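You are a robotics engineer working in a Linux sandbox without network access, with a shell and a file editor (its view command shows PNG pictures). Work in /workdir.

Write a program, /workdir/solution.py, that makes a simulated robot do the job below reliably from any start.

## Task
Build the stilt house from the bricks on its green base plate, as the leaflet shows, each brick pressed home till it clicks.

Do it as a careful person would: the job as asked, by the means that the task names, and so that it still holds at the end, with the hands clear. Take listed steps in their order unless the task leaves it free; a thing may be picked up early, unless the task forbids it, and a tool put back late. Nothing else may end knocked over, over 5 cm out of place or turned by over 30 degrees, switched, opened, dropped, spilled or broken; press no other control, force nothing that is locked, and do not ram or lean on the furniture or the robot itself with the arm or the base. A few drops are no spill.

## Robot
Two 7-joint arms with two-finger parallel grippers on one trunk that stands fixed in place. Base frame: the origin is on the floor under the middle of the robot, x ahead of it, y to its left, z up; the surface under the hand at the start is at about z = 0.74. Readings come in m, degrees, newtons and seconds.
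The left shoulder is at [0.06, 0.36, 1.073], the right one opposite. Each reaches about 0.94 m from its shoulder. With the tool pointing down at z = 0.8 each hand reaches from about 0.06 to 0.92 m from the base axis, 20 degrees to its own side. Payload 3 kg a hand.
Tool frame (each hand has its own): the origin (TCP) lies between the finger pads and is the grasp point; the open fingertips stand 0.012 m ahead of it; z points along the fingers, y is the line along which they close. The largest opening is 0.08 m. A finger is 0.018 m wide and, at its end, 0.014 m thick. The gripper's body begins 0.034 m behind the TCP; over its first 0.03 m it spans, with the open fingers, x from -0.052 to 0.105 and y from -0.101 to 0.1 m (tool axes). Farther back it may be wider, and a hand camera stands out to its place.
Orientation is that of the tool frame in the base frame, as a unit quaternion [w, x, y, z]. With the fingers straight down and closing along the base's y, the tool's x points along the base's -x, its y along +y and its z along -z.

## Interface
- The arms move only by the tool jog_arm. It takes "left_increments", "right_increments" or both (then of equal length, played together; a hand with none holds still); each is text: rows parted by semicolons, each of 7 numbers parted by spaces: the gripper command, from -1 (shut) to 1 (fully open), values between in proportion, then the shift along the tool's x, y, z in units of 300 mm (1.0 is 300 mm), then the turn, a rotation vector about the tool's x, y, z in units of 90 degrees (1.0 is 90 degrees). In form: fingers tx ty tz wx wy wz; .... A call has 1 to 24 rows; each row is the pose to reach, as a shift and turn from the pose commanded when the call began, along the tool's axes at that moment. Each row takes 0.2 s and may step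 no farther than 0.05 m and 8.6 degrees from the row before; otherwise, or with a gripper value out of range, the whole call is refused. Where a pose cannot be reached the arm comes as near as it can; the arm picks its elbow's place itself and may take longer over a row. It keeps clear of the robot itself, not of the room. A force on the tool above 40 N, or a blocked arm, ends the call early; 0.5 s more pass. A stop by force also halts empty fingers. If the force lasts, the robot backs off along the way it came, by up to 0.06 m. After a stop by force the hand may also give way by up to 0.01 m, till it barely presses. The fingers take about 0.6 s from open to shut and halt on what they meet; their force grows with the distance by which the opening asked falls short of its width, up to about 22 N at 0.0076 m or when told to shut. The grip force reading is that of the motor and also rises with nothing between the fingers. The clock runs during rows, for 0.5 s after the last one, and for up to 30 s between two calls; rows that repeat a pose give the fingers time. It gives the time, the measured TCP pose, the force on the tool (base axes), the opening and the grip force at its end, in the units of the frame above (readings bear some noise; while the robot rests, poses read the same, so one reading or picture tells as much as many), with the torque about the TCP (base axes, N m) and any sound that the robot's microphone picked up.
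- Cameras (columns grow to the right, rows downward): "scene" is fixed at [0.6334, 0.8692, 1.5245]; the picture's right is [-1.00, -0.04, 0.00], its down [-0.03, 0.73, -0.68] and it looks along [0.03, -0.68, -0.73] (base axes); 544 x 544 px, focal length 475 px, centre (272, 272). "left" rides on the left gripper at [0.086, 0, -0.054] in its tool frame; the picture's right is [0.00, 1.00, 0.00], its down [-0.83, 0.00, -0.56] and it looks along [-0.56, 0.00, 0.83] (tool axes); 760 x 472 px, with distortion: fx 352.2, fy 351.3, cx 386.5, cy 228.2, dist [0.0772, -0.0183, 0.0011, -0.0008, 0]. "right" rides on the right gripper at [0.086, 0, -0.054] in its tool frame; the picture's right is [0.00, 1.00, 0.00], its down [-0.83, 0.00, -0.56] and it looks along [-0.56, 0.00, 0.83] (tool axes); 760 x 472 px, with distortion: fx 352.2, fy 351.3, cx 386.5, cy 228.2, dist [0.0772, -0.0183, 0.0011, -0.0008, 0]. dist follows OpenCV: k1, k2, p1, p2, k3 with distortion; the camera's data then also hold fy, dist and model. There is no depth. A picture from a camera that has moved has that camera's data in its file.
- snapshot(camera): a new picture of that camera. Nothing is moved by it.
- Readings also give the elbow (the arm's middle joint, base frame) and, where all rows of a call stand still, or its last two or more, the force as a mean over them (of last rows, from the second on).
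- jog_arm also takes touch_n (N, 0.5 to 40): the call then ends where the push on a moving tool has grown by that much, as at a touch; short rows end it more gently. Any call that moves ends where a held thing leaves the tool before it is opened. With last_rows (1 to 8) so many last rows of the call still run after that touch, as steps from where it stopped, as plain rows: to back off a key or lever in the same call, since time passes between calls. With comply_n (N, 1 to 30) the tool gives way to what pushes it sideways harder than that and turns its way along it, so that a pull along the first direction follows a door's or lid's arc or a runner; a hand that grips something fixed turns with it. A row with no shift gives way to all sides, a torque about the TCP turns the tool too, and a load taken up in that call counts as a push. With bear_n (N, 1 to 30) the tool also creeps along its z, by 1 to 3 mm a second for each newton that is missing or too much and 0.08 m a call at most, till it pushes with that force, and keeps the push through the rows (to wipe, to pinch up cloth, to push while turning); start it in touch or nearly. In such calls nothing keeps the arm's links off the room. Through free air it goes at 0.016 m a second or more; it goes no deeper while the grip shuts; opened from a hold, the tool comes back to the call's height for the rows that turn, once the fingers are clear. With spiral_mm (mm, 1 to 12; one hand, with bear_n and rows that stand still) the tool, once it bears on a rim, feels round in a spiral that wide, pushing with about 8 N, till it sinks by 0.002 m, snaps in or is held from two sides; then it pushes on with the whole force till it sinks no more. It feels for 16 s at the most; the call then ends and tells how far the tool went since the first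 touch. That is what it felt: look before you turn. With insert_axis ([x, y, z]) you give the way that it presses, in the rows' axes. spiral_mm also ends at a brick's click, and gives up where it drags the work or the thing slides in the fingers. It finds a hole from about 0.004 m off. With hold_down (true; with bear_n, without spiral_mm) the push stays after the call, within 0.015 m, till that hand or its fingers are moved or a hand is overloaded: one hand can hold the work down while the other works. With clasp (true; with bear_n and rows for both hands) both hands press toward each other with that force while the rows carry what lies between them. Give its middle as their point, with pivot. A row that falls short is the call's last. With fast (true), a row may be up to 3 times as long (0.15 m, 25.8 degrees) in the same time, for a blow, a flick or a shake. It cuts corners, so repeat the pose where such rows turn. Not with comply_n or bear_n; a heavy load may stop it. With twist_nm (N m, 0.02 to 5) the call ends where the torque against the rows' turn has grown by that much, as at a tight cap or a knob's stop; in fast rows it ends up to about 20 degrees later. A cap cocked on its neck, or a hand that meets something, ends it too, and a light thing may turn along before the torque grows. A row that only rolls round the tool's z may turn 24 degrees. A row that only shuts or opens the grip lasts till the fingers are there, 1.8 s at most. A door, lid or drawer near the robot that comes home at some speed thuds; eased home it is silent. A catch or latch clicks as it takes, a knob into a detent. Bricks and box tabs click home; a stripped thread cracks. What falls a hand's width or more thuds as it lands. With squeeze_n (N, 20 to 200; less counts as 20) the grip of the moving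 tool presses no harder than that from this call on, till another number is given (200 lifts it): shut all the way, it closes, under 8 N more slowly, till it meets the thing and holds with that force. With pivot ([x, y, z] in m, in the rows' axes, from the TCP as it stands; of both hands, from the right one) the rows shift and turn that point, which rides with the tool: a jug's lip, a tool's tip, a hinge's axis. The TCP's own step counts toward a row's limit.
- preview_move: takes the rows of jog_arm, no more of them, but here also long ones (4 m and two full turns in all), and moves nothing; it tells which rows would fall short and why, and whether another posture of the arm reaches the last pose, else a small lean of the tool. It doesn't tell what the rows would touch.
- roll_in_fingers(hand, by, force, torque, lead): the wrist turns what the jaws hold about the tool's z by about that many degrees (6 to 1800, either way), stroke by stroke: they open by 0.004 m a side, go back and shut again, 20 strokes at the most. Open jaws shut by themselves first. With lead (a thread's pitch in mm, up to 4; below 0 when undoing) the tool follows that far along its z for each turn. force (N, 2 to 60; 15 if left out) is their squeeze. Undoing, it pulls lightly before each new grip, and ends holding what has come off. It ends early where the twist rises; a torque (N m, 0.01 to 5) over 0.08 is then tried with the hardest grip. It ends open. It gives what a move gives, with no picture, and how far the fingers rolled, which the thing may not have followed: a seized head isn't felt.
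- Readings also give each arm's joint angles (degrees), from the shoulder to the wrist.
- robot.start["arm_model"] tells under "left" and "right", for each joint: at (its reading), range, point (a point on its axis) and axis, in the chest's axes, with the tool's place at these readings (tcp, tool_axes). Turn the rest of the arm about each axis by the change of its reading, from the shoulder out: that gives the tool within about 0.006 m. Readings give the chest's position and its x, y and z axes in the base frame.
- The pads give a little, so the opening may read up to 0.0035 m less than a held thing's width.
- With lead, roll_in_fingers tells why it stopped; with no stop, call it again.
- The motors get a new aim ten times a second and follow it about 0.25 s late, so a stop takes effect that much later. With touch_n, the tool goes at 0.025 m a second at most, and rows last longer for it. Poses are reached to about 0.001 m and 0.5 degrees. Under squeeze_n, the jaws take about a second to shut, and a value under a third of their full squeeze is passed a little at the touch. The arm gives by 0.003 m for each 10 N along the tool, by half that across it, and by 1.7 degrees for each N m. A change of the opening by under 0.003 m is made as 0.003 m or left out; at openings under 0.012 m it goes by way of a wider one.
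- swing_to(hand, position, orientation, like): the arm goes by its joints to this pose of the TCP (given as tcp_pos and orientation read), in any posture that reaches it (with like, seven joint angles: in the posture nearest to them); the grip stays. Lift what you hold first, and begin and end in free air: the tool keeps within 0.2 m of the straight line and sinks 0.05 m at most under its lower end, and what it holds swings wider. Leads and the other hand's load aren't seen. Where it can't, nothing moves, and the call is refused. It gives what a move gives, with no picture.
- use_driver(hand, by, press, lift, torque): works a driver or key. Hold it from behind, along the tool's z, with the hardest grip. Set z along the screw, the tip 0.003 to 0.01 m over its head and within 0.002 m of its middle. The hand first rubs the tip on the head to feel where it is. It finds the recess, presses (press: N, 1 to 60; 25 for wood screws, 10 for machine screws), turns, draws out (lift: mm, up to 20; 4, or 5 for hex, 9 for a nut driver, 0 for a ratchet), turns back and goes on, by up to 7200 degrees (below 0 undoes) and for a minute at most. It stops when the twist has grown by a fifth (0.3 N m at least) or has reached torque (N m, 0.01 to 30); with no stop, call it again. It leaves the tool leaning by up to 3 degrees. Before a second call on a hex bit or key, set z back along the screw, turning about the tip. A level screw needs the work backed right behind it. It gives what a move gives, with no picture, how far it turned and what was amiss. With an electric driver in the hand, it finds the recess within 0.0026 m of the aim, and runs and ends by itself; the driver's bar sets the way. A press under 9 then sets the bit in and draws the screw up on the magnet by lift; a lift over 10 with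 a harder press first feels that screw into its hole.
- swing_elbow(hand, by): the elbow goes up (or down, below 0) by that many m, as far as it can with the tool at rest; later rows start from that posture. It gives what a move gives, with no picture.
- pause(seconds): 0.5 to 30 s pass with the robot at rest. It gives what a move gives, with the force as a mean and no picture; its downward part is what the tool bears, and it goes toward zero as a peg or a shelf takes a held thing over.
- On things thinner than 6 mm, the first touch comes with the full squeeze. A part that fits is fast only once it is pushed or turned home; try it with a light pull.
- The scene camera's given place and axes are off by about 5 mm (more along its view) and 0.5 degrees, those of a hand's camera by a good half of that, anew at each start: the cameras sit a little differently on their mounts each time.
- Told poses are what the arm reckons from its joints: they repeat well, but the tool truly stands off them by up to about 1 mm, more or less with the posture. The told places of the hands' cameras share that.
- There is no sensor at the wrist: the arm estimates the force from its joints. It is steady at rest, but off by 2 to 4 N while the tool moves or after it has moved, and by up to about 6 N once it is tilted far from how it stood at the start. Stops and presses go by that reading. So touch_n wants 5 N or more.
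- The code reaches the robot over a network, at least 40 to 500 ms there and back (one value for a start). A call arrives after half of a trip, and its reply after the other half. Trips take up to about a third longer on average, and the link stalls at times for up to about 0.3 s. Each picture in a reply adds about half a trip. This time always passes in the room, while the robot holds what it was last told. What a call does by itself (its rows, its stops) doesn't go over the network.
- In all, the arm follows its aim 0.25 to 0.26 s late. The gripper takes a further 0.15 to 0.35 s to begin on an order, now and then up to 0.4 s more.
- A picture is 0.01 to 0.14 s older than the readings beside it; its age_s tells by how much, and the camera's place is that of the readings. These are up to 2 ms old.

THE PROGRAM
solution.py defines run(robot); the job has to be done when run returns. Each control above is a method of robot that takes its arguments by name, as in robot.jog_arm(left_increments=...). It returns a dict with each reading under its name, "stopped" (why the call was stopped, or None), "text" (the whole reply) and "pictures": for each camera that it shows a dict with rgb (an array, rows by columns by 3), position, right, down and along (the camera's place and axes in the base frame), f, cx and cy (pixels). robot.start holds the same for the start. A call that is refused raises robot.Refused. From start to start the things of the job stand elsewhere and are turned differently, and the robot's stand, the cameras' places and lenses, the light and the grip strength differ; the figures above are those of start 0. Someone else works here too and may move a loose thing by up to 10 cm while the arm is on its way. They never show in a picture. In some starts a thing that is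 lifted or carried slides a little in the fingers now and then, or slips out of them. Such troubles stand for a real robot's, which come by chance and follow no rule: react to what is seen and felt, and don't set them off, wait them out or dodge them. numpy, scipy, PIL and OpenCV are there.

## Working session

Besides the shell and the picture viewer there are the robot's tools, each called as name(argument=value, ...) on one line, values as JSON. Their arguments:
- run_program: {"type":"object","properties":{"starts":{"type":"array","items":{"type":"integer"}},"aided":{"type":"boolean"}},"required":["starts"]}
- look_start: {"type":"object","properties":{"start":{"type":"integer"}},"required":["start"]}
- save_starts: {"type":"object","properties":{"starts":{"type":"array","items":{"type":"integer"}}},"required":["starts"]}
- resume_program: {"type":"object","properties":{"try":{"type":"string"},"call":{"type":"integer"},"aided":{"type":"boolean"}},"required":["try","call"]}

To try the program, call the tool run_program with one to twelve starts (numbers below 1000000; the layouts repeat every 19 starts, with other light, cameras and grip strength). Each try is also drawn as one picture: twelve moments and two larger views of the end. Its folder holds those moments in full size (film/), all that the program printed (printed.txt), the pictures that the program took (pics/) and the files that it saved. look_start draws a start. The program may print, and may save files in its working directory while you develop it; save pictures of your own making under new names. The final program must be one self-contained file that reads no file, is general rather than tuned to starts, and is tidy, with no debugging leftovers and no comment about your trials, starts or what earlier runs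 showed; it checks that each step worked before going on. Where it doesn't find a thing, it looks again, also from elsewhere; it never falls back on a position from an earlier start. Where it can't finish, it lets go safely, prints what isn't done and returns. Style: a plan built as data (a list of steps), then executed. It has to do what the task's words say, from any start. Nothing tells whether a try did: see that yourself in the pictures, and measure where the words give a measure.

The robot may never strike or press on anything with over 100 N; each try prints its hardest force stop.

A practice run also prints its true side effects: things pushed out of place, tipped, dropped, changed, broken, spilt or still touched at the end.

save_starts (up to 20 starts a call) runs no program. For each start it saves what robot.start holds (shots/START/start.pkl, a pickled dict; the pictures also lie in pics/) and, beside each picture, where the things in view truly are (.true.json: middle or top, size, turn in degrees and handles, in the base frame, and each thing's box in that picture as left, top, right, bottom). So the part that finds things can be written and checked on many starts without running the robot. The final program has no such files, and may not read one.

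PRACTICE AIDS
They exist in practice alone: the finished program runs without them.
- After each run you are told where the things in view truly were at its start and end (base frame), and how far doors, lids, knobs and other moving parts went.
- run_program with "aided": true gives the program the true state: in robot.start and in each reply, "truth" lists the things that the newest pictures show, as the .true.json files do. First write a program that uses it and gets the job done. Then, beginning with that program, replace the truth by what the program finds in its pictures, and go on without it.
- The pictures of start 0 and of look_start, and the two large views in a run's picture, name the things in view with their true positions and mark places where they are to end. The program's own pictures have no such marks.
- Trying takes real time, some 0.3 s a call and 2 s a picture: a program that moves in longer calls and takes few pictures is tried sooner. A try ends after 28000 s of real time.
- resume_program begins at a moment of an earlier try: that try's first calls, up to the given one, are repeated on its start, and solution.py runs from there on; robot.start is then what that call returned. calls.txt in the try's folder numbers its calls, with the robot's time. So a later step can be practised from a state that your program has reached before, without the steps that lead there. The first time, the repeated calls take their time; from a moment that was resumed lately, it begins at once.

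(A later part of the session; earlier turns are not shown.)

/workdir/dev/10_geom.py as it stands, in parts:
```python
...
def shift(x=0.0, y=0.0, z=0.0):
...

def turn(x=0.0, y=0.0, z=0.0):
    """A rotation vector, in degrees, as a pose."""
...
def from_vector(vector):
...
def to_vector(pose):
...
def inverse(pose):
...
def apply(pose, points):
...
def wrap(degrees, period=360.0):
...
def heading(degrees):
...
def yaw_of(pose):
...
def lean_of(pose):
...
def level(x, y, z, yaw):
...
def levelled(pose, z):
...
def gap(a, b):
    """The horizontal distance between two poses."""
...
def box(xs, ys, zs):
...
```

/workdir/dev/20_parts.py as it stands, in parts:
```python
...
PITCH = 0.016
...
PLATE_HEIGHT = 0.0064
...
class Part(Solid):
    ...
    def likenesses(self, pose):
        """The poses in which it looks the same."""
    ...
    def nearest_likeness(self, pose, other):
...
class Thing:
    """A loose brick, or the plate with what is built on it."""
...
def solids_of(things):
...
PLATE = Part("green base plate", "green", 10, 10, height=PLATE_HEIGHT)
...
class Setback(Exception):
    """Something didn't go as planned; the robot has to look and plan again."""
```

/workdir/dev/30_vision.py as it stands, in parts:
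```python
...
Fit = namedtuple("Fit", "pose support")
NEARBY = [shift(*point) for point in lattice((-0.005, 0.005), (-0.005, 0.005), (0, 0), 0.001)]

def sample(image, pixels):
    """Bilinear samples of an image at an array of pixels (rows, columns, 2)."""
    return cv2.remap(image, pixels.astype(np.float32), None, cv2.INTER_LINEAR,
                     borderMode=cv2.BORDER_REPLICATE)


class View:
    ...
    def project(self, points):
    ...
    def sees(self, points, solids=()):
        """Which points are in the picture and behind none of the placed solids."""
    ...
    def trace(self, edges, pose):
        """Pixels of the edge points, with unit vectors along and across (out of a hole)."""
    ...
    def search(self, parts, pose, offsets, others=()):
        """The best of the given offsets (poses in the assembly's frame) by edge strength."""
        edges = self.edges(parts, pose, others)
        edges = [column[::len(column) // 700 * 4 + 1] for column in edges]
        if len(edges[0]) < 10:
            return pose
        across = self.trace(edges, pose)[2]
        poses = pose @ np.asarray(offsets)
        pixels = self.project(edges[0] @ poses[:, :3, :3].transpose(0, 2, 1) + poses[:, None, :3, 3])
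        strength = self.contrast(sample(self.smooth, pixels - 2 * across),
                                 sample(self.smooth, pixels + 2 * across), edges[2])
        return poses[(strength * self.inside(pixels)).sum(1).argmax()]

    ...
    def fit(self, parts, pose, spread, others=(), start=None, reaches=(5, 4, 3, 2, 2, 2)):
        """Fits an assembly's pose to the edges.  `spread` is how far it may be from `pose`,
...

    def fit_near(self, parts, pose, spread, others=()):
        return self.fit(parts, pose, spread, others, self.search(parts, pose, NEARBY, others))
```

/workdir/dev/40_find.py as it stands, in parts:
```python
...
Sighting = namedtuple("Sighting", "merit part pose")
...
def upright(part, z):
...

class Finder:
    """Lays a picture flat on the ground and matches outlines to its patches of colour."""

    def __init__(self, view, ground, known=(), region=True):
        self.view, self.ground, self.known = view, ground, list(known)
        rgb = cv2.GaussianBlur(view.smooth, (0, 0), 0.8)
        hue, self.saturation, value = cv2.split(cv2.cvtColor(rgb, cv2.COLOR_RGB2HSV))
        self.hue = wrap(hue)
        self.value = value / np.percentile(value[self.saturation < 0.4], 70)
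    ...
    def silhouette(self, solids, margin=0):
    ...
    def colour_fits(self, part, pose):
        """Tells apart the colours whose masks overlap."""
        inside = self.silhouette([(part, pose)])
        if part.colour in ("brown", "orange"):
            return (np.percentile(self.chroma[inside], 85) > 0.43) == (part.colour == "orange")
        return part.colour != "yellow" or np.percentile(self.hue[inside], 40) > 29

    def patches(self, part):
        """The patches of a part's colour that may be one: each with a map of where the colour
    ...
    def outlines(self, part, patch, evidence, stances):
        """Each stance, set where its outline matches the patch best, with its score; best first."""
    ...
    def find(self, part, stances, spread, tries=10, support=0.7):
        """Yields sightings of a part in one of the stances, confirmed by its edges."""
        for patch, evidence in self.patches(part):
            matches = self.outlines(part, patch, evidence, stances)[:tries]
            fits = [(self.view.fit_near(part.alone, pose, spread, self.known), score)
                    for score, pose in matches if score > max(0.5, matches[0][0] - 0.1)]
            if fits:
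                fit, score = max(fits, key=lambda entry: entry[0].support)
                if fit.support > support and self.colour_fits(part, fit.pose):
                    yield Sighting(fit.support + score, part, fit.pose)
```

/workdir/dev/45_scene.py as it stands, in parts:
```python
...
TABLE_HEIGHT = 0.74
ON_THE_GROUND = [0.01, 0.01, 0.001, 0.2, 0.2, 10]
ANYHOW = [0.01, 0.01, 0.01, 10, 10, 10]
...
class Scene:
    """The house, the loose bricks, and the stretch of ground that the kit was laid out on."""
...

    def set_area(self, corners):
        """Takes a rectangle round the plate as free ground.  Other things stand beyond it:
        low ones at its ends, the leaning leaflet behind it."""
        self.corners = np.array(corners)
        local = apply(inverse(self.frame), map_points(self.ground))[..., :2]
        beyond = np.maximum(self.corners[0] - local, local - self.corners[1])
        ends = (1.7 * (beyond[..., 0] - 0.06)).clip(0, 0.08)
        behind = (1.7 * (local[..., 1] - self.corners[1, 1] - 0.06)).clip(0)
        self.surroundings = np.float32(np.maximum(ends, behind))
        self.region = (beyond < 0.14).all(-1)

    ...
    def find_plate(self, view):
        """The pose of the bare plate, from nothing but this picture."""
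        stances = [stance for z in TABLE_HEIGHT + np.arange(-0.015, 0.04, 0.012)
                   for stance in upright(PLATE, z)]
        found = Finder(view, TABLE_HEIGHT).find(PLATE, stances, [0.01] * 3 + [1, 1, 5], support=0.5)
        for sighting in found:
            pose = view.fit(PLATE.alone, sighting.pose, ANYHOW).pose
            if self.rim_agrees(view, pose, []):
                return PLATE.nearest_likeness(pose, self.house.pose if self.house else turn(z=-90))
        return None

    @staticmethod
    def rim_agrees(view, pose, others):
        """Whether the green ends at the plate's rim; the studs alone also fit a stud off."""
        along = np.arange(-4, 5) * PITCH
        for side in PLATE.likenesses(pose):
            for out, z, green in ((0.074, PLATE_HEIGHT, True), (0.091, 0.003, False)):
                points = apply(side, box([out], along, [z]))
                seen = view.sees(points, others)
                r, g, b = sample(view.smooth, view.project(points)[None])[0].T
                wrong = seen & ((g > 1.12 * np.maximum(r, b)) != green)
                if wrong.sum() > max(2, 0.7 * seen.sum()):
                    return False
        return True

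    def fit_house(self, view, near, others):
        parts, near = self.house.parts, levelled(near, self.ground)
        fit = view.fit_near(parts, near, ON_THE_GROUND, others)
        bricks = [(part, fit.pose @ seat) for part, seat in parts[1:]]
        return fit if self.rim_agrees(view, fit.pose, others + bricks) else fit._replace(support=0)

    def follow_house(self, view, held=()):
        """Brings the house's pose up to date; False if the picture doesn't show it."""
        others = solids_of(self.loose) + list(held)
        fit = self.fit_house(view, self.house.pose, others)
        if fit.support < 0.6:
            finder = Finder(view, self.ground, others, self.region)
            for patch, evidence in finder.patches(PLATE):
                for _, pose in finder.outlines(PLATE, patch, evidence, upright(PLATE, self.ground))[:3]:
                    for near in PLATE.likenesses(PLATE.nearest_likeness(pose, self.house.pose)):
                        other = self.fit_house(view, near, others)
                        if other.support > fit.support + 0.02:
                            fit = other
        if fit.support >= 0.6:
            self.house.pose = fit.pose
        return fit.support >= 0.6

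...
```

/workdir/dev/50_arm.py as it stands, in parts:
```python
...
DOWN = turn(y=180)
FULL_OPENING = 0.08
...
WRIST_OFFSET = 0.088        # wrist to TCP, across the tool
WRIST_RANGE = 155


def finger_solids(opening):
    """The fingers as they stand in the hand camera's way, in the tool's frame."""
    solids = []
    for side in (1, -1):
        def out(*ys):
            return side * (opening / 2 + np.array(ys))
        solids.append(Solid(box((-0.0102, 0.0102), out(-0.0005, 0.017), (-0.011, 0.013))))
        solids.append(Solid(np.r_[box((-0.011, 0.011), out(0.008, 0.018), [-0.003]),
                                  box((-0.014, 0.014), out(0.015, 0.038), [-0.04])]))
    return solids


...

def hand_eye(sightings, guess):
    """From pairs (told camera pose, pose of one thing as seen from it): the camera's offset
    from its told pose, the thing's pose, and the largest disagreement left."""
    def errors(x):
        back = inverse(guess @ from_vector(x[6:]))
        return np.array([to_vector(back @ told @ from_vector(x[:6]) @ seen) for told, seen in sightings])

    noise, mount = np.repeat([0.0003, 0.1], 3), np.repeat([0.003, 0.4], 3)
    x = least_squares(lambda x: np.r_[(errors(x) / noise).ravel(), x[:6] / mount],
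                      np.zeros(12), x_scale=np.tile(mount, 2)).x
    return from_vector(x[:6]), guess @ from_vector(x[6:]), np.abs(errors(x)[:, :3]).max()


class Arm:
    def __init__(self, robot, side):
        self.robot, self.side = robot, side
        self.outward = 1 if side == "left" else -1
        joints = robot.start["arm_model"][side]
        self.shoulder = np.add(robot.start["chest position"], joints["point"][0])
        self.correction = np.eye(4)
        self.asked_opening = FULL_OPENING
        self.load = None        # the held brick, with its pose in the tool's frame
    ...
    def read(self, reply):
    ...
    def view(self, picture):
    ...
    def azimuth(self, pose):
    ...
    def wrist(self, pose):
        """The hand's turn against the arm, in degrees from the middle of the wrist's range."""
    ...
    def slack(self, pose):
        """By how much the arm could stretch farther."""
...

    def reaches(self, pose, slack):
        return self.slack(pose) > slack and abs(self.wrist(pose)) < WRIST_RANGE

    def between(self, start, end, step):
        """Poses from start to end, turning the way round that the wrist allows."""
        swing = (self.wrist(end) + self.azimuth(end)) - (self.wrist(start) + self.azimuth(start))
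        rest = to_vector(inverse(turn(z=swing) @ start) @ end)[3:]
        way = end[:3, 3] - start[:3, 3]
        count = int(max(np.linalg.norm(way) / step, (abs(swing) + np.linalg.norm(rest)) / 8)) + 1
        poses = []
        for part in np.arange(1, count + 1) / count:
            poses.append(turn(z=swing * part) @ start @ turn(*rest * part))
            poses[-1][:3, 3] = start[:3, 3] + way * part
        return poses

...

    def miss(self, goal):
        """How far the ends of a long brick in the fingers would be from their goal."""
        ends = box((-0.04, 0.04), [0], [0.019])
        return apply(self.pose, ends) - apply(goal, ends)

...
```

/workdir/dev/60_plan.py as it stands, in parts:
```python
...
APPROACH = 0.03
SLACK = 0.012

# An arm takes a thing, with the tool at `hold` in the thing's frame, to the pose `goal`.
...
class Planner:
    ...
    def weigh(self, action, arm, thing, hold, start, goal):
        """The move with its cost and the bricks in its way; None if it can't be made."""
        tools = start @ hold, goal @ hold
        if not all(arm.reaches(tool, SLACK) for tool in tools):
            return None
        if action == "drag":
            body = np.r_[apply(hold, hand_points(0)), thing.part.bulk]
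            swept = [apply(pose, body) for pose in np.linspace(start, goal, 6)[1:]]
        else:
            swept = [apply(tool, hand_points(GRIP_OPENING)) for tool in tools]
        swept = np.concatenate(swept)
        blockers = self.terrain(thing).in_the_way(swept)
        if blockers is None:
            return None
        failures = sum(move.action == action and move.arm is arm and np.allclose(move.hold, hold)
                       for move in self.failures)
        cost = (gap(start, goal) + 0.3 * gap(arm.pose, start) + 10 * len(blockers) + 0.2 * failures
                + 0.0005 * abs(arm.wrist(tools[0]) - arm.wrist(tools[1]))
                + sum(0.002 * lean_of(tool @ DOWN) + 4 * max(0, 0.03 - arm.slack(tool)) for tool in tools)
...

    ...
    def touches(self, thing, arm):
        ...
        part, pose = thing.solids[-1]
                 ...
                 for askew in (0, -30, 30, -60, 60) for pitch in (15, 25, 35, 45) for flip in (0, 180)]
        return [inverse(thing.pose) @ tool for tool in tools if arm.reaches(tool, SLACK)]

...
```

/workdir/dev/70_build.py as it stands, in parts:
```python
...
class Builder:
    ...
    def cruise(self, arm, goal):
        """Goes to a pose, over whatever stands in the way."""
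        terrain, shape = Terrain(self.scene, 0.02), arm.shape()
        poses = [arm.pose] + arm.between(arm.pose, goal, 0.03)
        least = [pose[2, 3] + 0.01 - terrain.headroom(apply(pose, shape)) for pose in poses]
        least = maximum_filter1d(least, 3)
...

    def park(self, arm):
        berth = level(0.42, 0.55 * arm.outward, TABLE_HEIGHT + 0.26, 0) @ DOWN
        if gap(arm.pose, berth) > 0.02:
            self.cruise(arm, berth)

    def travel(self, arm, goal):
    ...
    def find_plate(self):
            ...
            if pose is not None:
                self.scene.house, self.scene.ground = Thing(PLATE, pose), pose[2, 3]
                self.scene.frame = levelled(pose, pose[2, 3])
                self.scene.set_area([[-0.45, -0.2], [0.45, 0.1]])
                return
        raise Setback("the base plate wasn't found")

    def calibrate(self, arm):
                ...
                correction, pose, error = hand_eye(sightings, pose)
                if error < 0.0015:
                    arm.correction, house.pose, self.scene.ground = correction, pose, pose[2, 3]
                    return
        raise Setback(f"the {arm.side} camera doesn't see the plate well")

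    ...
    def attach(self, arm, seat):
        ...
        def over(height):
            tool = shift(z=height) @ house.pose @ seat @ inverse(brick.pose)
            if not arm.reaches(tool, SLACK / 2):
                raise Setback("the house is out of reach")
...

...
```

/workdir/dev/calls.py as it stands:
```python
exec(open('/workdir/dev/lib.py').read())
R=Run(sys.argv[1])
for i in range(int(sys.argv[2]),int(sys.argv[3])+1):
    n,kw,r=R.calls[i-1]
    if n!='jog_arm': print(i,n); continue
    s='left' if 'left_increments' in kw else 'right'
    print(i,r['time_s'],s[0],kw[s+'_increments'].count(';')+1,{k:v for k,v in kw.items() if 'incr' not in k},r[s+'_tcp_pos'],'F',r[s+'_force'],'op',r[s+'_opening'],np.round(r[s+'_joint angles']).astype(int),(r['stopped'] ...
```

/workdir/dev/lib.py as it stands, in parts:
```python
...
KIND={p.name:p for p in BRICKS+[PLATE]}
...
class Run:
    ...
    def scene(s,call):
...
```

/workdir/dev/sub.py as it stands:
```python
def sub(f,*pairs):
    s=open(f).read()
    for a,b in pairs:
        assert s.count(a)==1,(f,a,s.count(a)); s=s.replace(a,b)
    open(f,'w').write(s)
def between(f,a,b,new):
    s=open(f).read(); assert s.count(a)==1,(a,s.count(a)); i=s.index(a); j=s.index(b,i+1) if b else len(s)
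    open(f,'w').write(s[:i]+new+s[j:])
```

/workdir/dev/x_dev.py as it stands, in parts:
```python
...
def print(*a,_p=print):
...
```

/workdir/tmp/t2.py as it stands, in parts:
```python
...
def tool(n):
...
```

View /workdir/tmp/m.png

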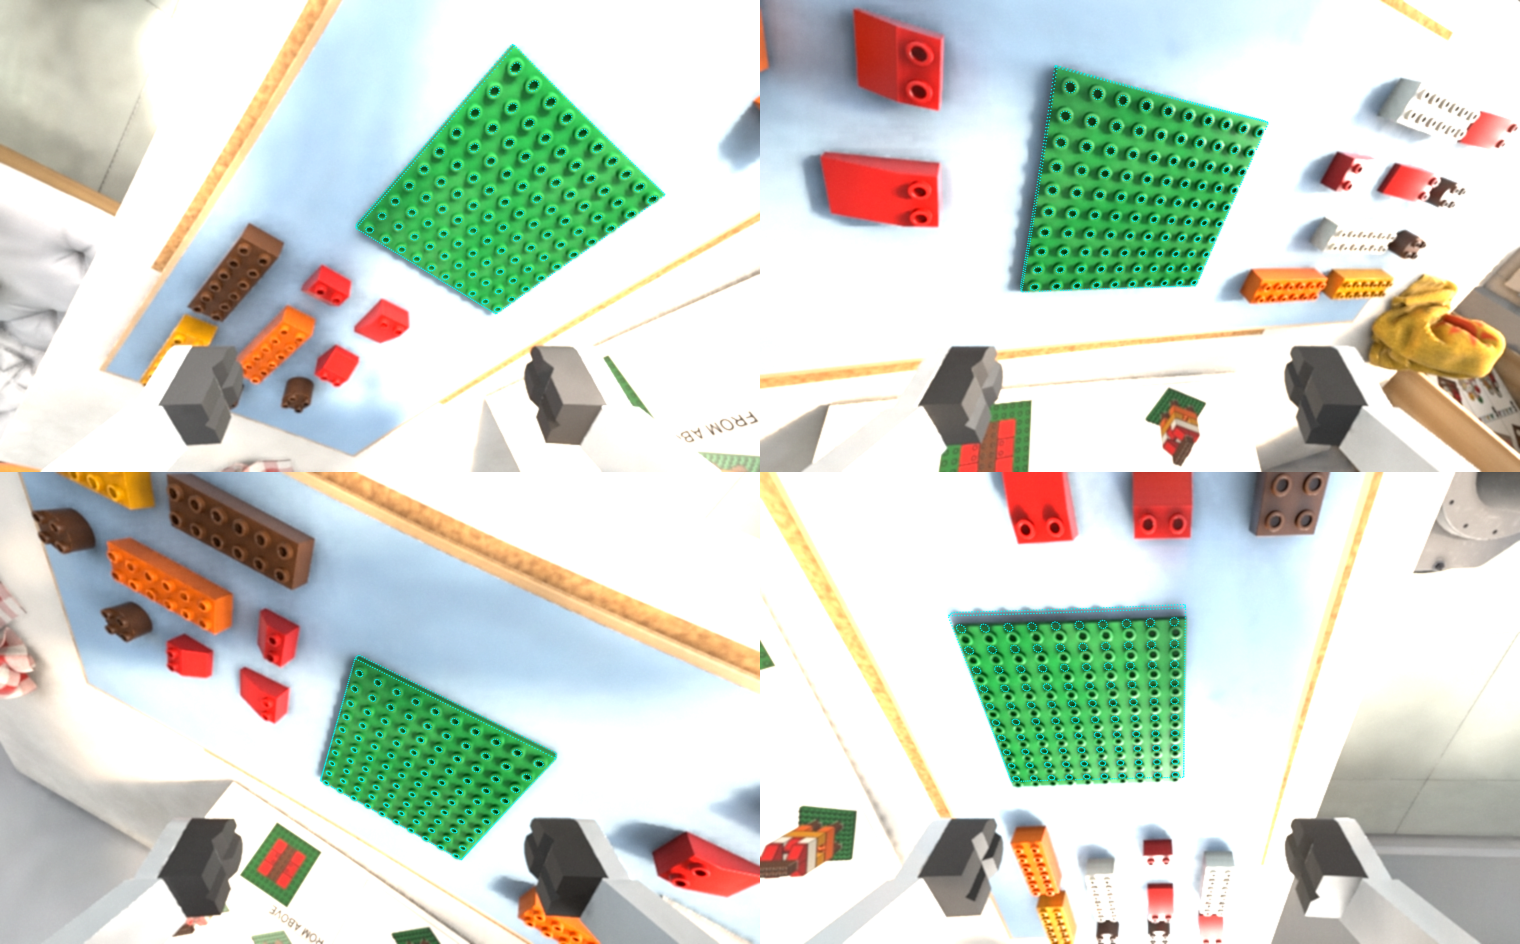

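```bash
cd /workdir && export OMP_NUM_THREADS=1 && cat > tmp/t14.py <<'E'
exec(open('/workdir/dev/lib.py').read())
for n in (0,1,2,4,7):
    R=Run(f'010_start{n}')
    for s in ('left','right'):
        q=np.array([c[2][s+'_joint angles'] for c in R.calls if c[0]=='jog_arm' and s+'_increments' in c[1]])
        print(n,s,'min',q.min(0).round(),'max',q.max(0).round())
    k=0
    for i,c in enumerate(R.calls):
        if 'out of reach' in c[2]['text'] and k<1:
            k+=1; print(i+1,[l for l in c[2]['text'].split('\n') if 'reach' in l])
print(R.start['arm_model']['left']['range'])
E
python3 tmp/t14.py; python3 dev/calls.py 010_start4 333 340;  python3 dev/calls.py 010_start4 352 358
```

```text
0 left min [ -32.  -27.  -49.   57.  -25.   22. -181.] max [ 43.  69.  20. 150.  49.  66.  94.]
0 right min [-26. -21. -25.  54. -27.  26. -74.] max [ 44.  73.  29. 150.   1.  80.  96.]
1 left min [  -3.  -24.  -38.   27.  -19.   25. -184.] max [ 50.  73.  16. 150.  30.  90.  87.]
1 right min [-38. -20. -16.  72. -31.  28. -60.] max [ 26.  56.  30. 150.   6.  75.  87.]
207 ['left hand out of reach, approached as far as the arm can: row 10 (row 10: the arm is stretched; short by 0.008 m and 7.0 degrees)']
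2 left min [   4.  -89. -132.   40.  -94.    2. -183.] max [165.  78.  15. 150.  42. 101.  88.]
2 right min [ -30.  -19.  -15.   51.  -53.   21. -127.] max [ 28.  70.  31. 150.   1.  78.  89.]
312 ['left hand out of reach, approached as far as the arm can: row 7 (row 7: joint 1 at its end (1 is at the shoulder); short by 0.006 m and 5.0 degrees)']
4 left min [  -0.  -91. -115.   54.  -90.   30. -156.] max [164.  74.  13. 150.  48.  91.  96.]
4 right min [ -27.  -20.  -17.   66.  -31.   29. -102.] max [ 36.  59.  33. 150.   0.  79.  95.]
349 ['left hand out of reach, approached as far as the arm can: row 12 (row 12: joint 1 at its end (1 is at the shoulder); short by 0.02 m and 6.0 degrees)']
7 left min [ -24.  -23.  -35.   53.  -19.   17. -105.] max [ 40.  73.  16. 150.  37.  62.  94.]
7 right min [-26. -22. -31.  65. -26.  43. -41.] max [ 49.  54.  28. 150.   1.  80.  98.]
[[-164.0, 164.0], [-99.0, 99.0], [-164.0, 164.0], [6.0, 174.0], [-164.0, 164.0], [-33.0, 179.0], [-209.0, 119.0]]
333 pause
334 snapshot
335 536.0 l 3 {} [0.7596, 0.1485, 0.8386] F [-0.8, -1.1, 1.0] op 0.0459 [ 38  53 -29  80  30  54 -87] 
336 536.8 l 1 {} [0.7601, 0.1489, 0.8681] F [-1.1, 0.2, -0.6] op 0.0459 [ 38  50 -29  80  28  57 -86] 
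337 542.2 l 21 {} [0.419, 0.5499, 0.9998] F [-0.7, -1.4, 0.5] op 0.0459 [ 28 -32 -55 149 -32  55  -3] 
338 547.2 r 22 {} [0.7683, -0.1079, 0.8075] F [0.5, -1.0, -0.2] op 0.0456 [ 15  56   7  71  -7  53 -63] 
339 pause
340 snapshot
352 577.4 l 13 {} [0.6582, 0.0003, 0.9108] F [-1.1, -1.2, 0.0] op 0.0798 [160 -80 -93  85 -80  88 -44] 
353 580.6 l 13 {} [0.6321, 0.0059, 0.9672] F [-1.1, -0.4, -0.4] op 0.0798 [156 -72 -92  91 -72  87  51] 
354 pause
355 snapshot
356 588.0 l 15 {} [0.6633, -0.0219, 0.9048] F [-0.5, 0.4, 1.1] op 0.0459 [164 -86 -89  80 -86  91 -32] Traceback (most recent call last):
  File "/workdir/dev/calls.py", line 4, in <module>
    n,kw,r=R.calls[i-1]
           ~~~~~~~^^^^^
IndexError: list index out of range
```

```bash
cd /workdir && cat > solution.py <<'E'
import numpy as np
def show(t,r): print(t,r['time_s'],r['left_tcp_pos'],r['left_orientation'],np.round(r['left_joint angles']),r['left_elbow'],r['stopped'],[l for l in r['text'].split('\n') if 'reach' in l or 'elbow ' in l or 'swing' in l])
def run(robot):
    r=robot.pause(seconds=0.5); show('start',r)
    try:
        r=robot.swing_elbow(hand='left',by=0.3); show('elbow',r)
    except robot.Refused as e: print('refused',e)
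    try:
        r=robot.swing_to(hand='left',position=[0.6,0.36,1.0],orientation=[0,0,1,0],like=[0,5,0,125,0,50,0]); show('swing',r)
    except robot.Refused as e: print('refused',e)
    r=robot.jog_arm(left_increments='; '.join(f'1 {-0.04*k/0.3} 0 0 0 0 0' for k in range(1,9))); show('far',r)
    r=robot.jog_arm(left_increments='1 0.1 0 0 0 0 0'); show('back 30',r)
    r=robot.jog_arm(left_increments='1 0.1 0 0 0 0 0'); show('back 30',r)
E
for n in 0 7; do grep -B3 -A3 "left the tool" runs/010_start$n/log.txt | cut -c1-230; done
```

```text
 394  698.4   sight whb12 rel [ 0.14 -0.08  0.1  -0.05 -0.    0.02] tool [0.14 0.08] aside 0.17 dH [ 0.26 -0.34  0.1 ] dP [-0.62 -0.56 -0.19  0.05] [0.92, 0.92, 0.94]
 396  702.1 MOVE attach left res3 (0.6660,0.3882,0.7506 y99.9 l0.0) -> (0.7793,0.2267,0.8341 y99.3 l0.1) tilt 0 wrist [142, 155] slack [192, 76]
 400  710.0   update 1.5s seen 1 loose 5 missing [] new [] gone []
 403  718.0    ! stopped in row 5 (left hand): the held thing left the tool [] [0.7156, 0.3191, 0.8346] [0.4, -0.6, 0.5] 0.0115
 403  718.0 SETBACK in make the red two-by-three sloped brick slipped out of the fingers
 403  718.0 PRINT the red two-by-three sloped brick slipped out of the fingers; looking again
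 408  726.3   update 3.1s seen 3 loose 5 missing [] new ['res3(0.6830,0.3652,0.7505 y100.3 l0.1)'] gone []
 518  787.5   sight res3 rel [ 0.28 -0.04  0.03  0.07 -0.17  0.13] tool [-0.28 -0.04] aside 0.32 dH [ 0.67 -0.32  0.  ] dP [ 0.3   0.32 -0.04  0.  ] [0.98, 0.98, 0.85]
 520  790.4 MOVE attach left res3 (0.5224,0.5939,0.7415 y-74.2 l0.2) -> (0.6984,0.2579,0.8251 y-75.1 l0.0) tilt 0 wrist [-56, -21] slack [277, 160]
 524  797.9   update 1.5s seen 1 loose 2 missing [] new [] gone []
 527  805.9    ! stopped in row 11 (left hand): the held thing left the tool [] [0.6325, 0.3847, 0.8606] [-0.5, 1.3, -1.4] 0.0
 527  805.9 SETBACK in make the red two-by-three sloped brick slipped out of the fingers
 527  805.9 PRINT the red two-by-three sloped brick slipped out of the fingers; looking again
 532  813.5   update 4.5s seen 1 loose 2 missing [] new ['res3(0.6183,0.4135,0.7400 y-74.9 l0.0)'] gone []
```

resume_program(try="010_start4", call=355)

```text
start 4: the program ran to its end; ended at 594 s after 6 calls; force stops 0; side effects: none; picture: runs/011_start4/film.png
truly, at the start (base frame, m): green base plate middle [0.76, 0.122, 0.763], turned -89.0 degrees; brown round brick middle [0.697, -0.221, 0.769], turned 87.0 degrees; brown round brick middle [0.773, 0.48, 0.769], turned -92.0 degrees; brown round brick middle [0.705, 0.475, 0.769], turned -91.0 degrees; brown round brick middle [0.759, -0.175, 0.769], turned -89.0 degrees; orange two-by-six brick middle [0.835, 0.317, 0.769], turned 91.0 degrees; orange two-by-six brick middle [0.698, -0.12, 0.769], turned -92.0 degrees; yellow two-by-six brick middle [0.834, 0.443, 0.769], turned -89.0 degrees; yellow two-by-six brick middle [0.632, -0.187, 0.769], turned 91.0 degrees; red two-by-two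 sloped brick middle [0.766, -0.109, 0.769], turned 86.0 degrees; red two-by-two sloped brick middle [0.698, -0.027, 0.769], turned -91.0 degrees; white two-by-six brick middle [0.768, 0.378, 0.769], turned -89.0 degrees; white two-by-six brick middle [0.637, 0.366, 0.769], turned -91.0 degrees; red two-by-three sloped brick middle [0.701, 0.406, 0.769], turned -89.0 degrees; red two-by-three sloped brick middle [0.703, 0.32, 0.769], turned 92.0 degrees; red two-by-three sloped brick middle [0.636, 0.468, 0.769], turned -87.0 degrees
truly, at the end (base frame, m): green base plate middle [0.76, 0.117, 0.763], turned -88.0 degrees; brown round brick middle [0.729, 0.084, 0.776], turned 92.0 degrees; brown round brick middle [0.793, 0.086, 0.776], turned -88.0 degrees; brown round brick middle [0.791, 0.149, 0.776], turned -89.0 degrees; brown round brick middle [0.727, 0.148, 0.776], turned -88.0 degrees; orange two-by-six brick middle [0.792, 0.118, 0.795], turned 92.0 degrees; orange two-by-six brick middle [0.728, 0.116, 0.795], turned -88.0 degrees; yellow two-by-six brick middle [0.759, 0.149, 0.814], turned -178.0 degrees; yellow two-by-six brick middle [0.761, 0.085, 0.814], turned -178.0 degrees; red two-by-two sloped brick middle [0.71, -0.067, 0.769], turned 136.0 degrees; red two-by-two sloped brick middle [0.759, 0.149, 0.833], turned 92.0 degrees; white two-by-six brick middle [0.768, 0.378, 0.769], turned -89.0 degrees; white two-by-six brick middle [0.637, 0.366, 0.769], turned -91.0 degrees; red two-by-three sloped brick middle [0.703, 0.32, 0.769], turned 92.0 degrees; red two-by-three sloped brick middle [0.765, -0.034, 0.769], turned -87.0 degrees; brown two-by-six brick middle [0.629, -0.058, 0.769], turned 89.0 degrees
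start 583.0 [0.6325, 0.006, 0.9672] [0.003, 0.137, 0.991, 0.001] [156. -72. -92.  91. -72.  87.  51.] [0.369, 0.4071, 1.167] None []
elbow 584.4 [0.6328, 0.0065, 0.9673] [0.003, 0.136, 0.991, 0.0] [ 163.  -47. -116.   93.  -45.   68.   41.] [0.328, 0.365, 1.2602] None ['left hand out of reach, approached as far as the arm can: row 1']
swing 589.8 [0.6001, 0.3599, 0.9997] [-0.002, 0.001, 1.0, 0.002] [  2.   4.  -2. 125.   0.  51.  -0.] [0.1621, 0.359, 1.3831] None []
far 592.1 [0.8539, 0.3598, 0.9989] [-0.002, 0.001, 1.0, 0.002] [ 0. 63. -2. 30.  1. 87. -0.] [0.3788, 0.3589, 1.1452] None ['left hand out of reach, approached as far as the arm can: row 7 (row 7: the arm is stretched; short by 0.025 m and 0.0 degrees)']
back 30 593.2 [0.8244, 0.3602, 0.9998] [-0.001, 0.001, 1.0, 0.002] [ 1. 46. -2. 60.  1. 74. -0.] [0.345, 0.357, 1.2329] None []
back 30 594.1 [0.7941, 0.3606, 1.0001] [0.0, 0.001, 1.0, 0.002] [ 1. 38. -2. 74.  1. 68. -1.] [0.3189, 0.3571, 1.272] None []
```

```bash
cd /workdir && export OMP_NUM_THREADS=1 && cat > tmp/e.py <<'E'
exec(open('/workdir/dev/sub.py').read())
between('dev/50_arm.py','    def between(self','    def miss(self','''    def drawn_in(self, pose, slack):
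        """The pose, drawn toward the shoulder till the arm has this much slack."""
        for _ in range(100):
            if self.slack(pose) < slack:
                pose = shift(*-0.004 * heading(self.azimuth(pose))) @ pose
        return pose

    def between(self, start, end, step):
        """Poses from start to end, turning the way round that the wrist allows."""
        first, last = tilt_of(start), tilt_of(end)
        plumb = turn(*-first) @ start
        swing = (self.wrist(end) + self.azimuth(end)) - (self.wrist(start) + self.azimuth(start))
        swing += wrap(yaw_of(turn(*-last) @ end) - yaw_of(plumb) - swing)
        way = end[:3, 3] - start[:3, 3]
        count = int(max(np.linalg.norm(way) / step, (abs(swing) + np.linalg.norm(last - first)) / 8)) + 1
        poses = []
        for part in np.arange(1, count + 1) / count:
            poses.append(turn(*first + (last - first) * part) @ turn(z=swing * part) @ plumb)
            poses[-1][:3, 3] = start[:3, 3] + way * part
        return poses

    def order(self, control, **arguments):
        """One call of the robot; False if the robot ended it early."""
        try:
            self.read(control(**arguments))
        except self.robot.Refused as refusal:
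            raise Setback(f"the {self.side} arm refused to move: {refusal}") from refusal
        if self.load and self.opening < 0.012:
            raise Setback(f"the {self.load.part.name} slipped out of the fingers")
        return not self.reply["stopped"]

    def jog(self, poses, **options):
        grip = 2 * self.asked_opening / FULL_OPENING - 1
        units = np.repeat([0.3, 90], 3)
        rows = [np.r_[grip, to_vector(inverse(self.pose) @ pose) / units] for pose in poses]
        text = "; ".join(" ".join(f"{value:.6f}" for value in row) for row in rows)
        return self.order(self.robot.jog_arm, **{self.side + "_increments": text}, **options)

    def unwind(self):
        """Brings the elbow back on top if it has worked its way round to the side."""
        angles = self.reply[self.side + "_joint angles"]
        if abs(angles[2]) > 60:
            x, y, z, w = Rotation.from_matrix(self.pose[:3, :3]).as_quat().tolist()
            self.order(self.robot.swing_to, hand=self.side, position=self.pose[:3, 3].tolist(),
                       orientation=[w, x, y, z], like=self.robot.start[self.side + "_joint angles"])

    def move(self, *waypoints, step=0.04, **options):
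        """Goes through the waypoints; False if the robot stopped on the way."""
        poses = []
        for start, end in zip((self.pose,) + waypoints, waypoints):
            poses += self.between(start, end, step)
        calls = np.array_split(poses, (len(poses) + 23) // 24)
        return all(self.jog(call, **options) for call in calls)

    def go(self, *waypoints, **options):
        """Like move, but it has to get there."""
        if not self.move(*waypoints, **options):
            raise Setback(f"the {self.side} arm was stopped: {self.reply['stopped']}")
        if np.abs(self.miss(waypoints[-1])).max() > 0.004:
            raise Setback(f"the {self.side} arm fell short")

''')
sub('dev/50_arm.py',('''def finger_solids(opening):''','''def tilt_of(tool):
    """The rotation vector by which a tool leans from straight down."""
    axis = np.cross([0, 0, -1], tool[:3, 2])
    return axis / (np.linalg.norm(axis) + 1e-12) * lean_of(tool @ DOWN)


def finger_solids(opening):'''),
('''    def reaches(self, pose, slack):
        return self.slack(pose) > slack and abs(self.wrist(pose)) < WRIST_RANGE
''','''    def reaches(self, pose, reserve=1.0):
        return self.slack(pose) > reserve * SLACK and abs(self.wrist(pose)) < WRIST_RANGE - reserve * 10
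'''),('WRIST_RANGE = 155\n','WRIST_RANGE = 164\nSLACK = 0.012               # of the arm\'s length is kept in reserve\n'))
sub('dev/60_plan.py',('SLACK = 0.012\n',''),('arm.reaches(tool, SLACK) for','arm.reaches(tool) for'),('if arm.reaches(tool, SLACK)]','if arm.reaches(tool)]'))
sub('dev/70_build.py',('arm.reaches(tool, SLACK / 2)','arm.reaches(tool, reserve=0.4)'),
('''        poses = [arm.pose] + arm.between(arm.pose, goal, 0.03)
''','''        slack = min(0.03, arm.slack(arm.pose), arm.slack(goal))
        poses = [arm.pose] + [arm.drawn_in(pose, slack) for pose in arm.between(arm.pose, goal, 0.03)[:-1]] + [goal]
'''),
('''        berth = level(0.42, 0.55 * arm.outward, TABLE_HEIGHT + 0.26, 0) @ DOWN
        if gap(arm.pose, berth) > 0.02:
            self.cruise(arm, berth)
''','''        berth = level(0.57, 0.59 * arm.outward, TABLE_HEIGHT + 0.26, -60 * arm.outward) @ DOWN
        if np.abs(arm.miss(berth)).max() > 0.02:
            self.cruise(arm, berth)
            arm.unwind()
'''))
between('dev/45_scene.py','        along = np.arange(-4, 5) * PITCH','                seen = view.sees(points, others)','''        along = np.arange(-4, 5) * PITCH
        for side in PLATE.likenesses(pose):
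            z = 0 if apply(inverse(side), view.pose[:3, 3])[0] > PLATE.half[0] else PLATE_HEIGHT
            for out, green in ((-0.004, True), (0.0045, False)):
                points = apply(side, box([PLATE.half[0] + out], along, [z]))
''')
E
python3 tmp/e.py && cat > tmp/t15.py <<'E'
exec(open('/workdir/dev/lib.py').read())
# plate fits in calibration pictures: direct vs searched
for name in sys.argv[1:]:
  R=Run(name)
  for s in R.states[:12]:
    if s['loose']: break
    v=R.view(s['call']); F=Finder(v,TABLE_HEIGHT)
    stances = [stance for z in TABLE_HEIGHT + np.arange(-0.015, 0.04, 0.012) for stance in upright(PLATE, z)]
    out=[]
    for patch,ev in F.patches(PLATE):
        for sc,p in F.outlines(PLATE,patch,ev,stances)[:3]:
            for f in (v.fit(PLATE.alone,p,[.01]*3+[1,1,5]),v.fit_near(PLATE.alone,p,[.01]*3+[1,1,5])):
                out.append(f"{f.support:.2f}{'+' if Scene.rim_agrees(v,f.pose,[]) else '-'}{gap(f.pose,p)*1000:.0f}")
    print(name,s['call'],s['side'][0],*out)
E
python3 tmp/t15.py 010_start3 010_start7 010_start4
```

```text
010_start3 4 l 0.86+1 0.86+1 0.87+1 0.87+1 0.33-2 0.31-3
010_start3 7 l 0.90+1 0.90+1 0.90+1 0.90+1 0.37+1 0.44+4
010_start3 10 l 0.87+1 0.87+1 0.87+2 0.87+2 0.47+1 0.42+3
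010_start3 13 l 0.97+2 0.97+2 0.97+1 0.97+1 0.42+1 0.40+1
010_start3 18 r 0.72+1 0.72+1 0.74+2 0.74+2 0.43+1 0.34+4
010_start3 21 r 0.66+4 0.75+4 0.73+3 0.67-6 0.39+3 0.39+2
010_start3 24 r 0.79+4 0.79+4 0.77+2 0.59-2 0.50+3 0.39+4
010_start3 27 r 0.44+4 0.69-4 0.69+2 0.68-6 0.58-6 0.40-2
010_start3 30 r 0.73+3 0.73+3 0.72+2 0.73+2 0.38+1 0.40+3
010_start3 33 r 0.47-5 0.71-3 0.74+2 0.62-5 0.46+2 0.65-7
010_start3 36 r 0.78+1 0.78+1 0.64+2 0.78+3 0.39-0 0.39-0
010_start3 39 r 0.58-6 0.70-6 0.49-13 0.70-9 0.81+4 0.68-3
010_start7 4 l 0.76+1 0.46-2 0.89+1 0.49-3 0.34+0 0.34+2
010_start7 7 l 0.92+1 0.93+1 0.92+2 0.51-4 0.90+6 0.33-2
010_start7 10 l 0.93+3 0.39-3 0.94+3 0.57-3 0.95+4 0.94+5
010_start7 13 l 0.89+2 0.48-5 0.89+2 0.52-4 0.89+6 0.89+6
010_start7 18 r 1.00+2 1.00+2 1.00+0 1.00+0 1.00+7 0.52+3
010_start7 21 r 0.92+2 0.68-2 0.92+2 0.67-2 0.51+2 0.50+2
010_start7 24 r 0.60-1 0.79-5 0.97+5 0.79-6 0.57+1 0.46-4
010_start7 27 r 0.94+3 0.72-2 0.93+3 0.71-2 0.47+2 0.50-3
010_start7 30 r 1.00+2 1.00+2 0.49+3 0.59-5 0.42+1 0.43+1
010_start7 33 r 0.93+3 0.69-2 0.91+1 0.70-1 0.55+3 0.50-3
010_start7 36 r 0.66-4 0.64-6 0.98+2 0.72-9 0.49-4 0.69-3
010_start7 39 r 0.93+3 0.69-2 0.93+3 0.70-2 0.43-8 0.93+12
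010_start4 4 l 0.97+5 0.97+5 0.97+3 0.97+3 0.59+1 0.37+4
010_start4 7 l 0.98+2 0.99+2 0.98+4 0.50+2 0.54+1 0.41+2
010_start4 10 l 0.92+4 0.94+3 0.92+4 0.92+5 0.66+2 0.44+3
010_start4 13 l 0.46+2 0.96+5 0.96+3 0.43-4 0.43+1 0.42+2
010_start4 18 r 0.96+3 0.96+3 0.75+6 0.96+7 0.96+4 0.46+3
010_start4 21 r 0.95+3 0.55-3 0.51+1 0.41-3 0.38-2 0.95+8
010_start4 24 r 0.97+6 0.75-7 0.55-5 0.97+10 0.97+6 0.46-4
010_start4 27 r 0.98+4 0.60+5 0.56+1 0.55-4 0.43-4 0.62-2
010_start4 30 r 0.99+3 0.99+3 0.52+5 0.52+5 0.98+7 0.99+8
010_start4 33 r 0.99+10 0.70-8 0.99+10 0.72-6 0.67+7 0.68-6
```

```bash
cd /workdir && export OMP_NUM_THREADS=1 && cat > tmp/e.py <<'E'
exec(open('/workdir/dev/sub.py').read())
sub('dev/30_vision.py',('''        across = self.trace(edges, pose)[2]
''','''        across = self.trace(edges, pose)[2] * np.clip(0.3 / np.linalg.norm((pose - self.pose)[:3, 3]), 1, 2)
'''),('''sample(self.smooth, pixels - 2 * across),''','''sample(self.smooth, pixels - across),'''),('pixels + 2 * across','pixels + across'))
E
python3 tmp/e.py; python3 tmp/t15.py 010_start3 010_start7 010_start4 | cut -c5-
```

```text
start3 4 l 0.86+1 0.86+1 0.87+1 0.87+1 0.33-2 0.31-3
start3 7 l 0.90+1 0.90+1 0.90+1 0.90+1 0.37+1 0.44+4
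start3 10 l 0.87+1 0.87+1 0.87+2 0.87+2 0.47+1 0.42+3
start3 13 l 0.97+2 0.97+2 0.97+1 0.97+1 0.42+1 0.39+2
start3 18 r 0.72+1 0.72+1 0.74+2 0.74+2 0.43+1 0.38+4
start3 21 r 0.66+4 0.75+4 0.73+3 0.67-6 0.39+3 0.37+4
start3 24 r 0.79+4 0.79+4 0.77+2 0.70-2 0.50+3 0.39+4
start3 27 r 0.44+4 0.69-4 0.69+2 0.68-6 0.58-6 0.40-2
start3 30 r 0.73+3 0.73+3 0.72+2 0.73+2 0.38+1 0.41+3
start3 33 r 0.47-5 0.71-3 0.74+2 0.62-5 0.46+2 0.65-7
start3 36 r 0.78+1 0.78+1 0.64+2 0.64-1 0.39-0 0.40-0
start3 39 r 0.58-6 0.70-6 0.49-13 0.70-9 0.81+4 0.68-3
start7 4 l 0.76+1 0.46-2 0.89+1 0.49-3 0.34+0 0.34+1
start7 7 l 0.92+1 0.93+1 0.92+2 0.51-4 0.90+6 0.40+2
start7 10 l 0.93+3 0.39-3 0.94+3 0.57-3 0.95+4 0.93+5
start7 13 l 0.89+2 0.89+2 0.89+2 0.52-4 0.89+6 0.90+6
start7 18 r 1.00+2 1.00+2 1.00+0 1.00+0 1.00+7 0.68+3
start7 21 r 0.92+2 0.67-1 0.92+2 0.67-2 0.51+2 0.50+2
start7 24 r 0.60-1 0.79-5 0.97+5 0.79-6 0.57+1 0.46-4
start7 27 r 0.94+3 0.72-2 0.93+3 0.70-2 0.47+2 0.48-3
start7 30 r 1.00+2 1.00+2 0.49+3 1.00+1 0.42+1 0.43+2
start7 33 r 0.93+3 0.69-2 0.91+1 0.69-1 0.55+3 0.52-2
start7 36 r 0.66-4 0.64-6 0.98+2 0.74-6 0.49-4 0.68-3
start7 39 r 0.93+3 0.69-2 0.93+3 0.70-2 0.43-8 0.93+12
start4 4 l 0.97+5 0.97+5 0.97+3 0.97+3 0.59+1 0.37+4
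start4 7 l 0.98+2 0.99+2 0.98+4 0.50+2 0.54+1 0.41+1
start4 10 l 0.92+4 0.94+3 0.92+4 0.92+5 0.66+2 0.44+3
start4 13 l 0.46+2 0.96+5 0.96+3 0.49-4 0.43+1 0.44-4
start4 18 r 0.96+3 0.96+3 0.75+6 0.96+7 0.96+4 0.46+3
start4 21 r 0.95+3 0.53-2 0.51+1 0.47+1 0.38-2 0.95+8
start4 24 r 0.97+6 0.75-7 0.55-5 0.97+10 0.97+6 0.56-4
start4 27 r 0.98+4 0.61+5 0.56+1 0.45+4 0.43-4 0.62-2
start4 30 r 0.99+3 0.99+3 0.52+5 0.52+5 0.98+7 0.99+8
start4 33 r 0.99+10 0.71-7 0.99+10 0.57-8 0.67+7 0.68-6
```

```bash
cd /workdir && export OMP_NUM_THREADS=1 && cat > tmp/e.py <<'E'
exec(open('/workdir/dev/sub.py').read())
between('dev/30_vision.py','    def fit_near(',None,'''    def fit_near(self, parts, pose, spread, others=(), valid=lambda pose: True):
        """Like fit, for a pose that may be a few millimetres off."""
        fits = [self.fit(parts, pose, spread, others)]
        if fits[0].support < 0.9:
            fits.append(self.fit(parts, pose, spread, others, self.search(parts, pose, NEARBY, others)))
        return best_of([fit for fit in fits if valid(fit.pose)] + [Fit(pose, 0.0)])


''')
sub('dev/30_vision.py',('''def sample(image''','''def best_of(fits):
    return max(fits, key=lambda fit: fit.support)


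def sample(image'''))
between('dev/45_scene.py','        for sighting in found:','    def follow_house','''        for sighting in found:
            pose = view.fit(PLATE.alone, sighting.pose, ANYHOW, reaches=(3, 2, 2, 2)).pose
            return PLATE.nearest_likeness(pose, self.house.pose if self.house else turn(z=-90))
        return None

    def fit_house(self, view, near, others):
        def valid(pose):
            return rim_agrees(view, pose, others + [(part, pose @ seat) for part, seat in parts[1:]])

        parts = self.house.parts
        return view.fit_near(parts, levelled(near, self.ground), ON_THE_GROUND, others, valid)

''')
sub('dev/40_find.py',('''class Finder:''','''def rim_agrees(view, pose, others):
    """Whether the green ends at the rim of a plate at this pose.  Its studs alone also fit
    their neighbours and their shadows."""
    along = np.arange(-4, 5) * PITCH
    for side in PLATE.likenesses(pose):
        z = 0 if apply(inverse(side), view.pose[:3, 3])[0] > PLATE.half[0] else PLATE_HEIGHT
        for out, green in ((-0.004, True), (0.0045, False)):
            points = apply(side, box([PLATE.half[0] + out], along, [z]))
            seen = view.sees(points, others)
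            r, g, b = sample(view.smooth, view.project(points)[None])[0].T
            wrong = seen & ((g > 1.12 * np.maximum(r, b)) != green)
            if wrong.sum() > max(2, 0.7 * seen.sum()):
                return False
    return True


class Finder:'''),
('''        inside = self.silhouette([(part, pose)])
''','''        if part is PLATE:
            return rim_agrees(self.view, pose, self.known)
        inside = self.silhouette([(part, pose)])
'''))
between('dev/40_find.py','        for patch, evidence in self.patches(part):\n            matches',None,'''        valid = functools.partial(self.colour_fits, part)
        for patch, evidence in self.patches(part):
            matches = self.outlines(part, patch, evidence, stances)[:tries]
            fits = [(self.view.fit_near(part.alone, pose, spread, self.known, valid), score)
                    for score, pose in matches if score > max(0.5, matches[0][0] - 0.1)]
            if fits:
                fit, score = max(fits, key=lambda entry: entry[0].support)
                if fit.support > support:
                    yield Sighting(fit.support + score, part, fit.pose)


''')
sub('dev/40_find.py',('''        if part.colour in ("brown", "orange"):''','''        if not inside.any():
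            return False
        if part.colour in ("brown", "orange"):'''))
E
python3 tmp/e.py; cat > tmp/t16.py <<'E'
exec(open('/workdir/dev/lib.py').read())
for name in sys.argv[1:]:
  R=Run(name); bad=[]; n=0; sup=[]
  for s in R.states:
    if 'seat' not in s: continue
    v=R.view(s['call']); S=R.scene(s['call']); n+=1
    held=[(KIND[s['load'][0]],s['pose']@s['load'][1])]
    f=S.fit_house(v,S.house.pose,solids_of(S.loose)+held); sup.append(f.support)
    if f.support<.7: bad.append((s['call'],round(f.support,2)))
  print(name,n,bad,np.percentile(sup,[0,10,50]))
E
(python3 tmp/t16.py 010_start0 010_start1 010_start2 & python3 tmp/t16.py 010_start4 010_start7; wait); cat tmp/t11.py
```

```text
010_start0 52 [] [0.882 0.915 0.948]
010_start1 15 [] [0.899 0.9   0.958]
010_start2 21 [] [0.905 0.914 0.974]
010_start4 27 [] [0.898 0.909 0.952]
010_start7 54 [] [0.85  0.861 0.914]
# full Scene.update on the start pictures
exec(open('/workdir/tmp/t9.py').read().split("if __name__")[0])
cv2.setNumThreads(1); tot=0; T0=time.time(); ch={'brown':[],'orange':[]}
for n in range(int(sys.argv[1]),int(sys.argv[2])):
    W,arms=world(n); s=pickle.load(open(f'shots/{n}/start.pkl','rb')); got=0
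    for A in arms:
        v=A.view(s['pictures'][A.side]); S=Scene(); P=S.find_plate(v); got+=P is not None
        if P is not None and gap(P,W.house.pose)>.009: print(n,A.side,'plate off',where(P),where(W.house.pose))
        S.house=Thing(PLATE,W.house.pose); S.ground=W.ground if P is None else P[2,3]; S.frame=W.frame; S.set_area(W.corners)
        seen=S.update(v); out=[]; F=Finder(v,S.ground)
        def same(a,b): return a.part is b.part and gap(a.pose,b.pose)<.014 and (abs(wrap(yaw_of(a.pose)-yaw_of(b.pose),min(a.part.symmetry,180 if b in W.loose[-2:] else 360)))<9)
        for b in seen:
            if not any(same(b,w) for w in W.loose): out.append(('FALSE',b.part.name,where(b.pose)))
            elif b.part.colour in ch: ch[b.part.colour].append(np.percentile(F.chroma[F.silhouette(b.solids)],85))
        for w in W.loose:
            c=clarity(v,w.part,w.pose,[])
            if c>.5 and not any(same(b,w) for b in seen): out.append(('MISS',w.part.name,round(float(c),1)))
        tot+=len(seen)
        if out: print(n,A.side,out)
    if not got: print(n,'no plate')
print(tot,round(time.time()-T0),{k:np.percentile(x,[0,100]) for k,x in ch.items()})
```

```bash
cd /workdir && export OMP_NUM_THREADS=1 && cat > tmp/e.py <<'E'
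exec(open('/workdir/dev/sub.py').read())
between('dev/50_arm.py','def hand_eye','class Arm:','''def hand_eye(sightings, guess):
    """From pairs (told camera pose, pose of one level thing as seen from it): the camera's
    offset from its told pose, the thing's pose, and the largest disagreement left."""
    def errors(x):
        back = inverse(guess @ from_vector(x[6:]))
        return np.array([to_vector(back @ told @ from_vector(x[:6]) @ seen) for told, seen in sightings])

    guess = levelled(guess, guess[2, 3])
    noise, mount = np.repeat([0.0003, 0.1], 3), np.repeat([0.003, 0.4], 3)
    x = least_squares(lambda x: np.r_[(errors(x) / noise).ravel(), x[:6] / mount, x[9:11] / 0.15],
                      np.zeros(12), x_scale=np.tile(mount, 2)).x
    return from_vector(x[:6]), guess @ from_vector(x[6:]), np.abs(errors(x)[:, :3]).max()


''')
sub('dev/70_build.py',('error < 0.0015','error < 0.001'),
('''                self.scene.house, self.scene.ground = Thing(PLATE, pose), pose[2, 3]
                self.scene.frame = levelled(pose, pose[2, 3])
                self.scene.set_area([[-0.45, -0.2], [0.45, 0.1]])
                return
''','''                return self.scene.start_from(pose)
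'''),
('''                    arm.correction, house.pose, self.scene.ground = correction, pose, pose[2, 3]
                    return
''','''                    arm.correction = correction
                    return self.scene.start_from(pose)
'''))
sub('dev/45_scene.py',('''    def set_area(self, corners):''','''    def start_from(self, plate):
        """Takes the pose of the bare plate as the measure of all else."""
        self.ground = plate[2, 3]
        self.frame = levelled(plate, self.ground)
        self.house = Thing(PLATE, self.frame)
        self.set_area([[-0.45, -0.2], [0.45, 0.1]])

    def set_area(self, corners):'''))
E
python3 tmp/e.py; (python3 tmp/t11.py 0 10 & python3 tmp/t11.py 20 30; wait); dev/build.sh dev/x_dev.py
```

```text
25 left [('FALSE', 'brown round brick', '(0.5912,-0.1633,0.7522 y-14.2 l0.1)')]
70 81 {'brown': array([0.176, 0.236]), 'orange': array([0.792, 0.897])}
3 right plate off (0.7584,0.0942,0.7557 y-92.6 l4.2) (0.7690,0.1040,0.7450 y-91.0 l0.0)
8 left [('FALSE', 'red two-by-two sloped brick', '(0.7105,0.3138,0.7506 y93.7 l0.1)')]
9 left [('FALSE', 'red two-by-two sloped brick', '(0.6628,0.4257,0.7570 y101.8 l0.0)')]
79 90 {'brown': array([0.156, 0.294]), 'orange': array([0.784, 1.078])}
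```

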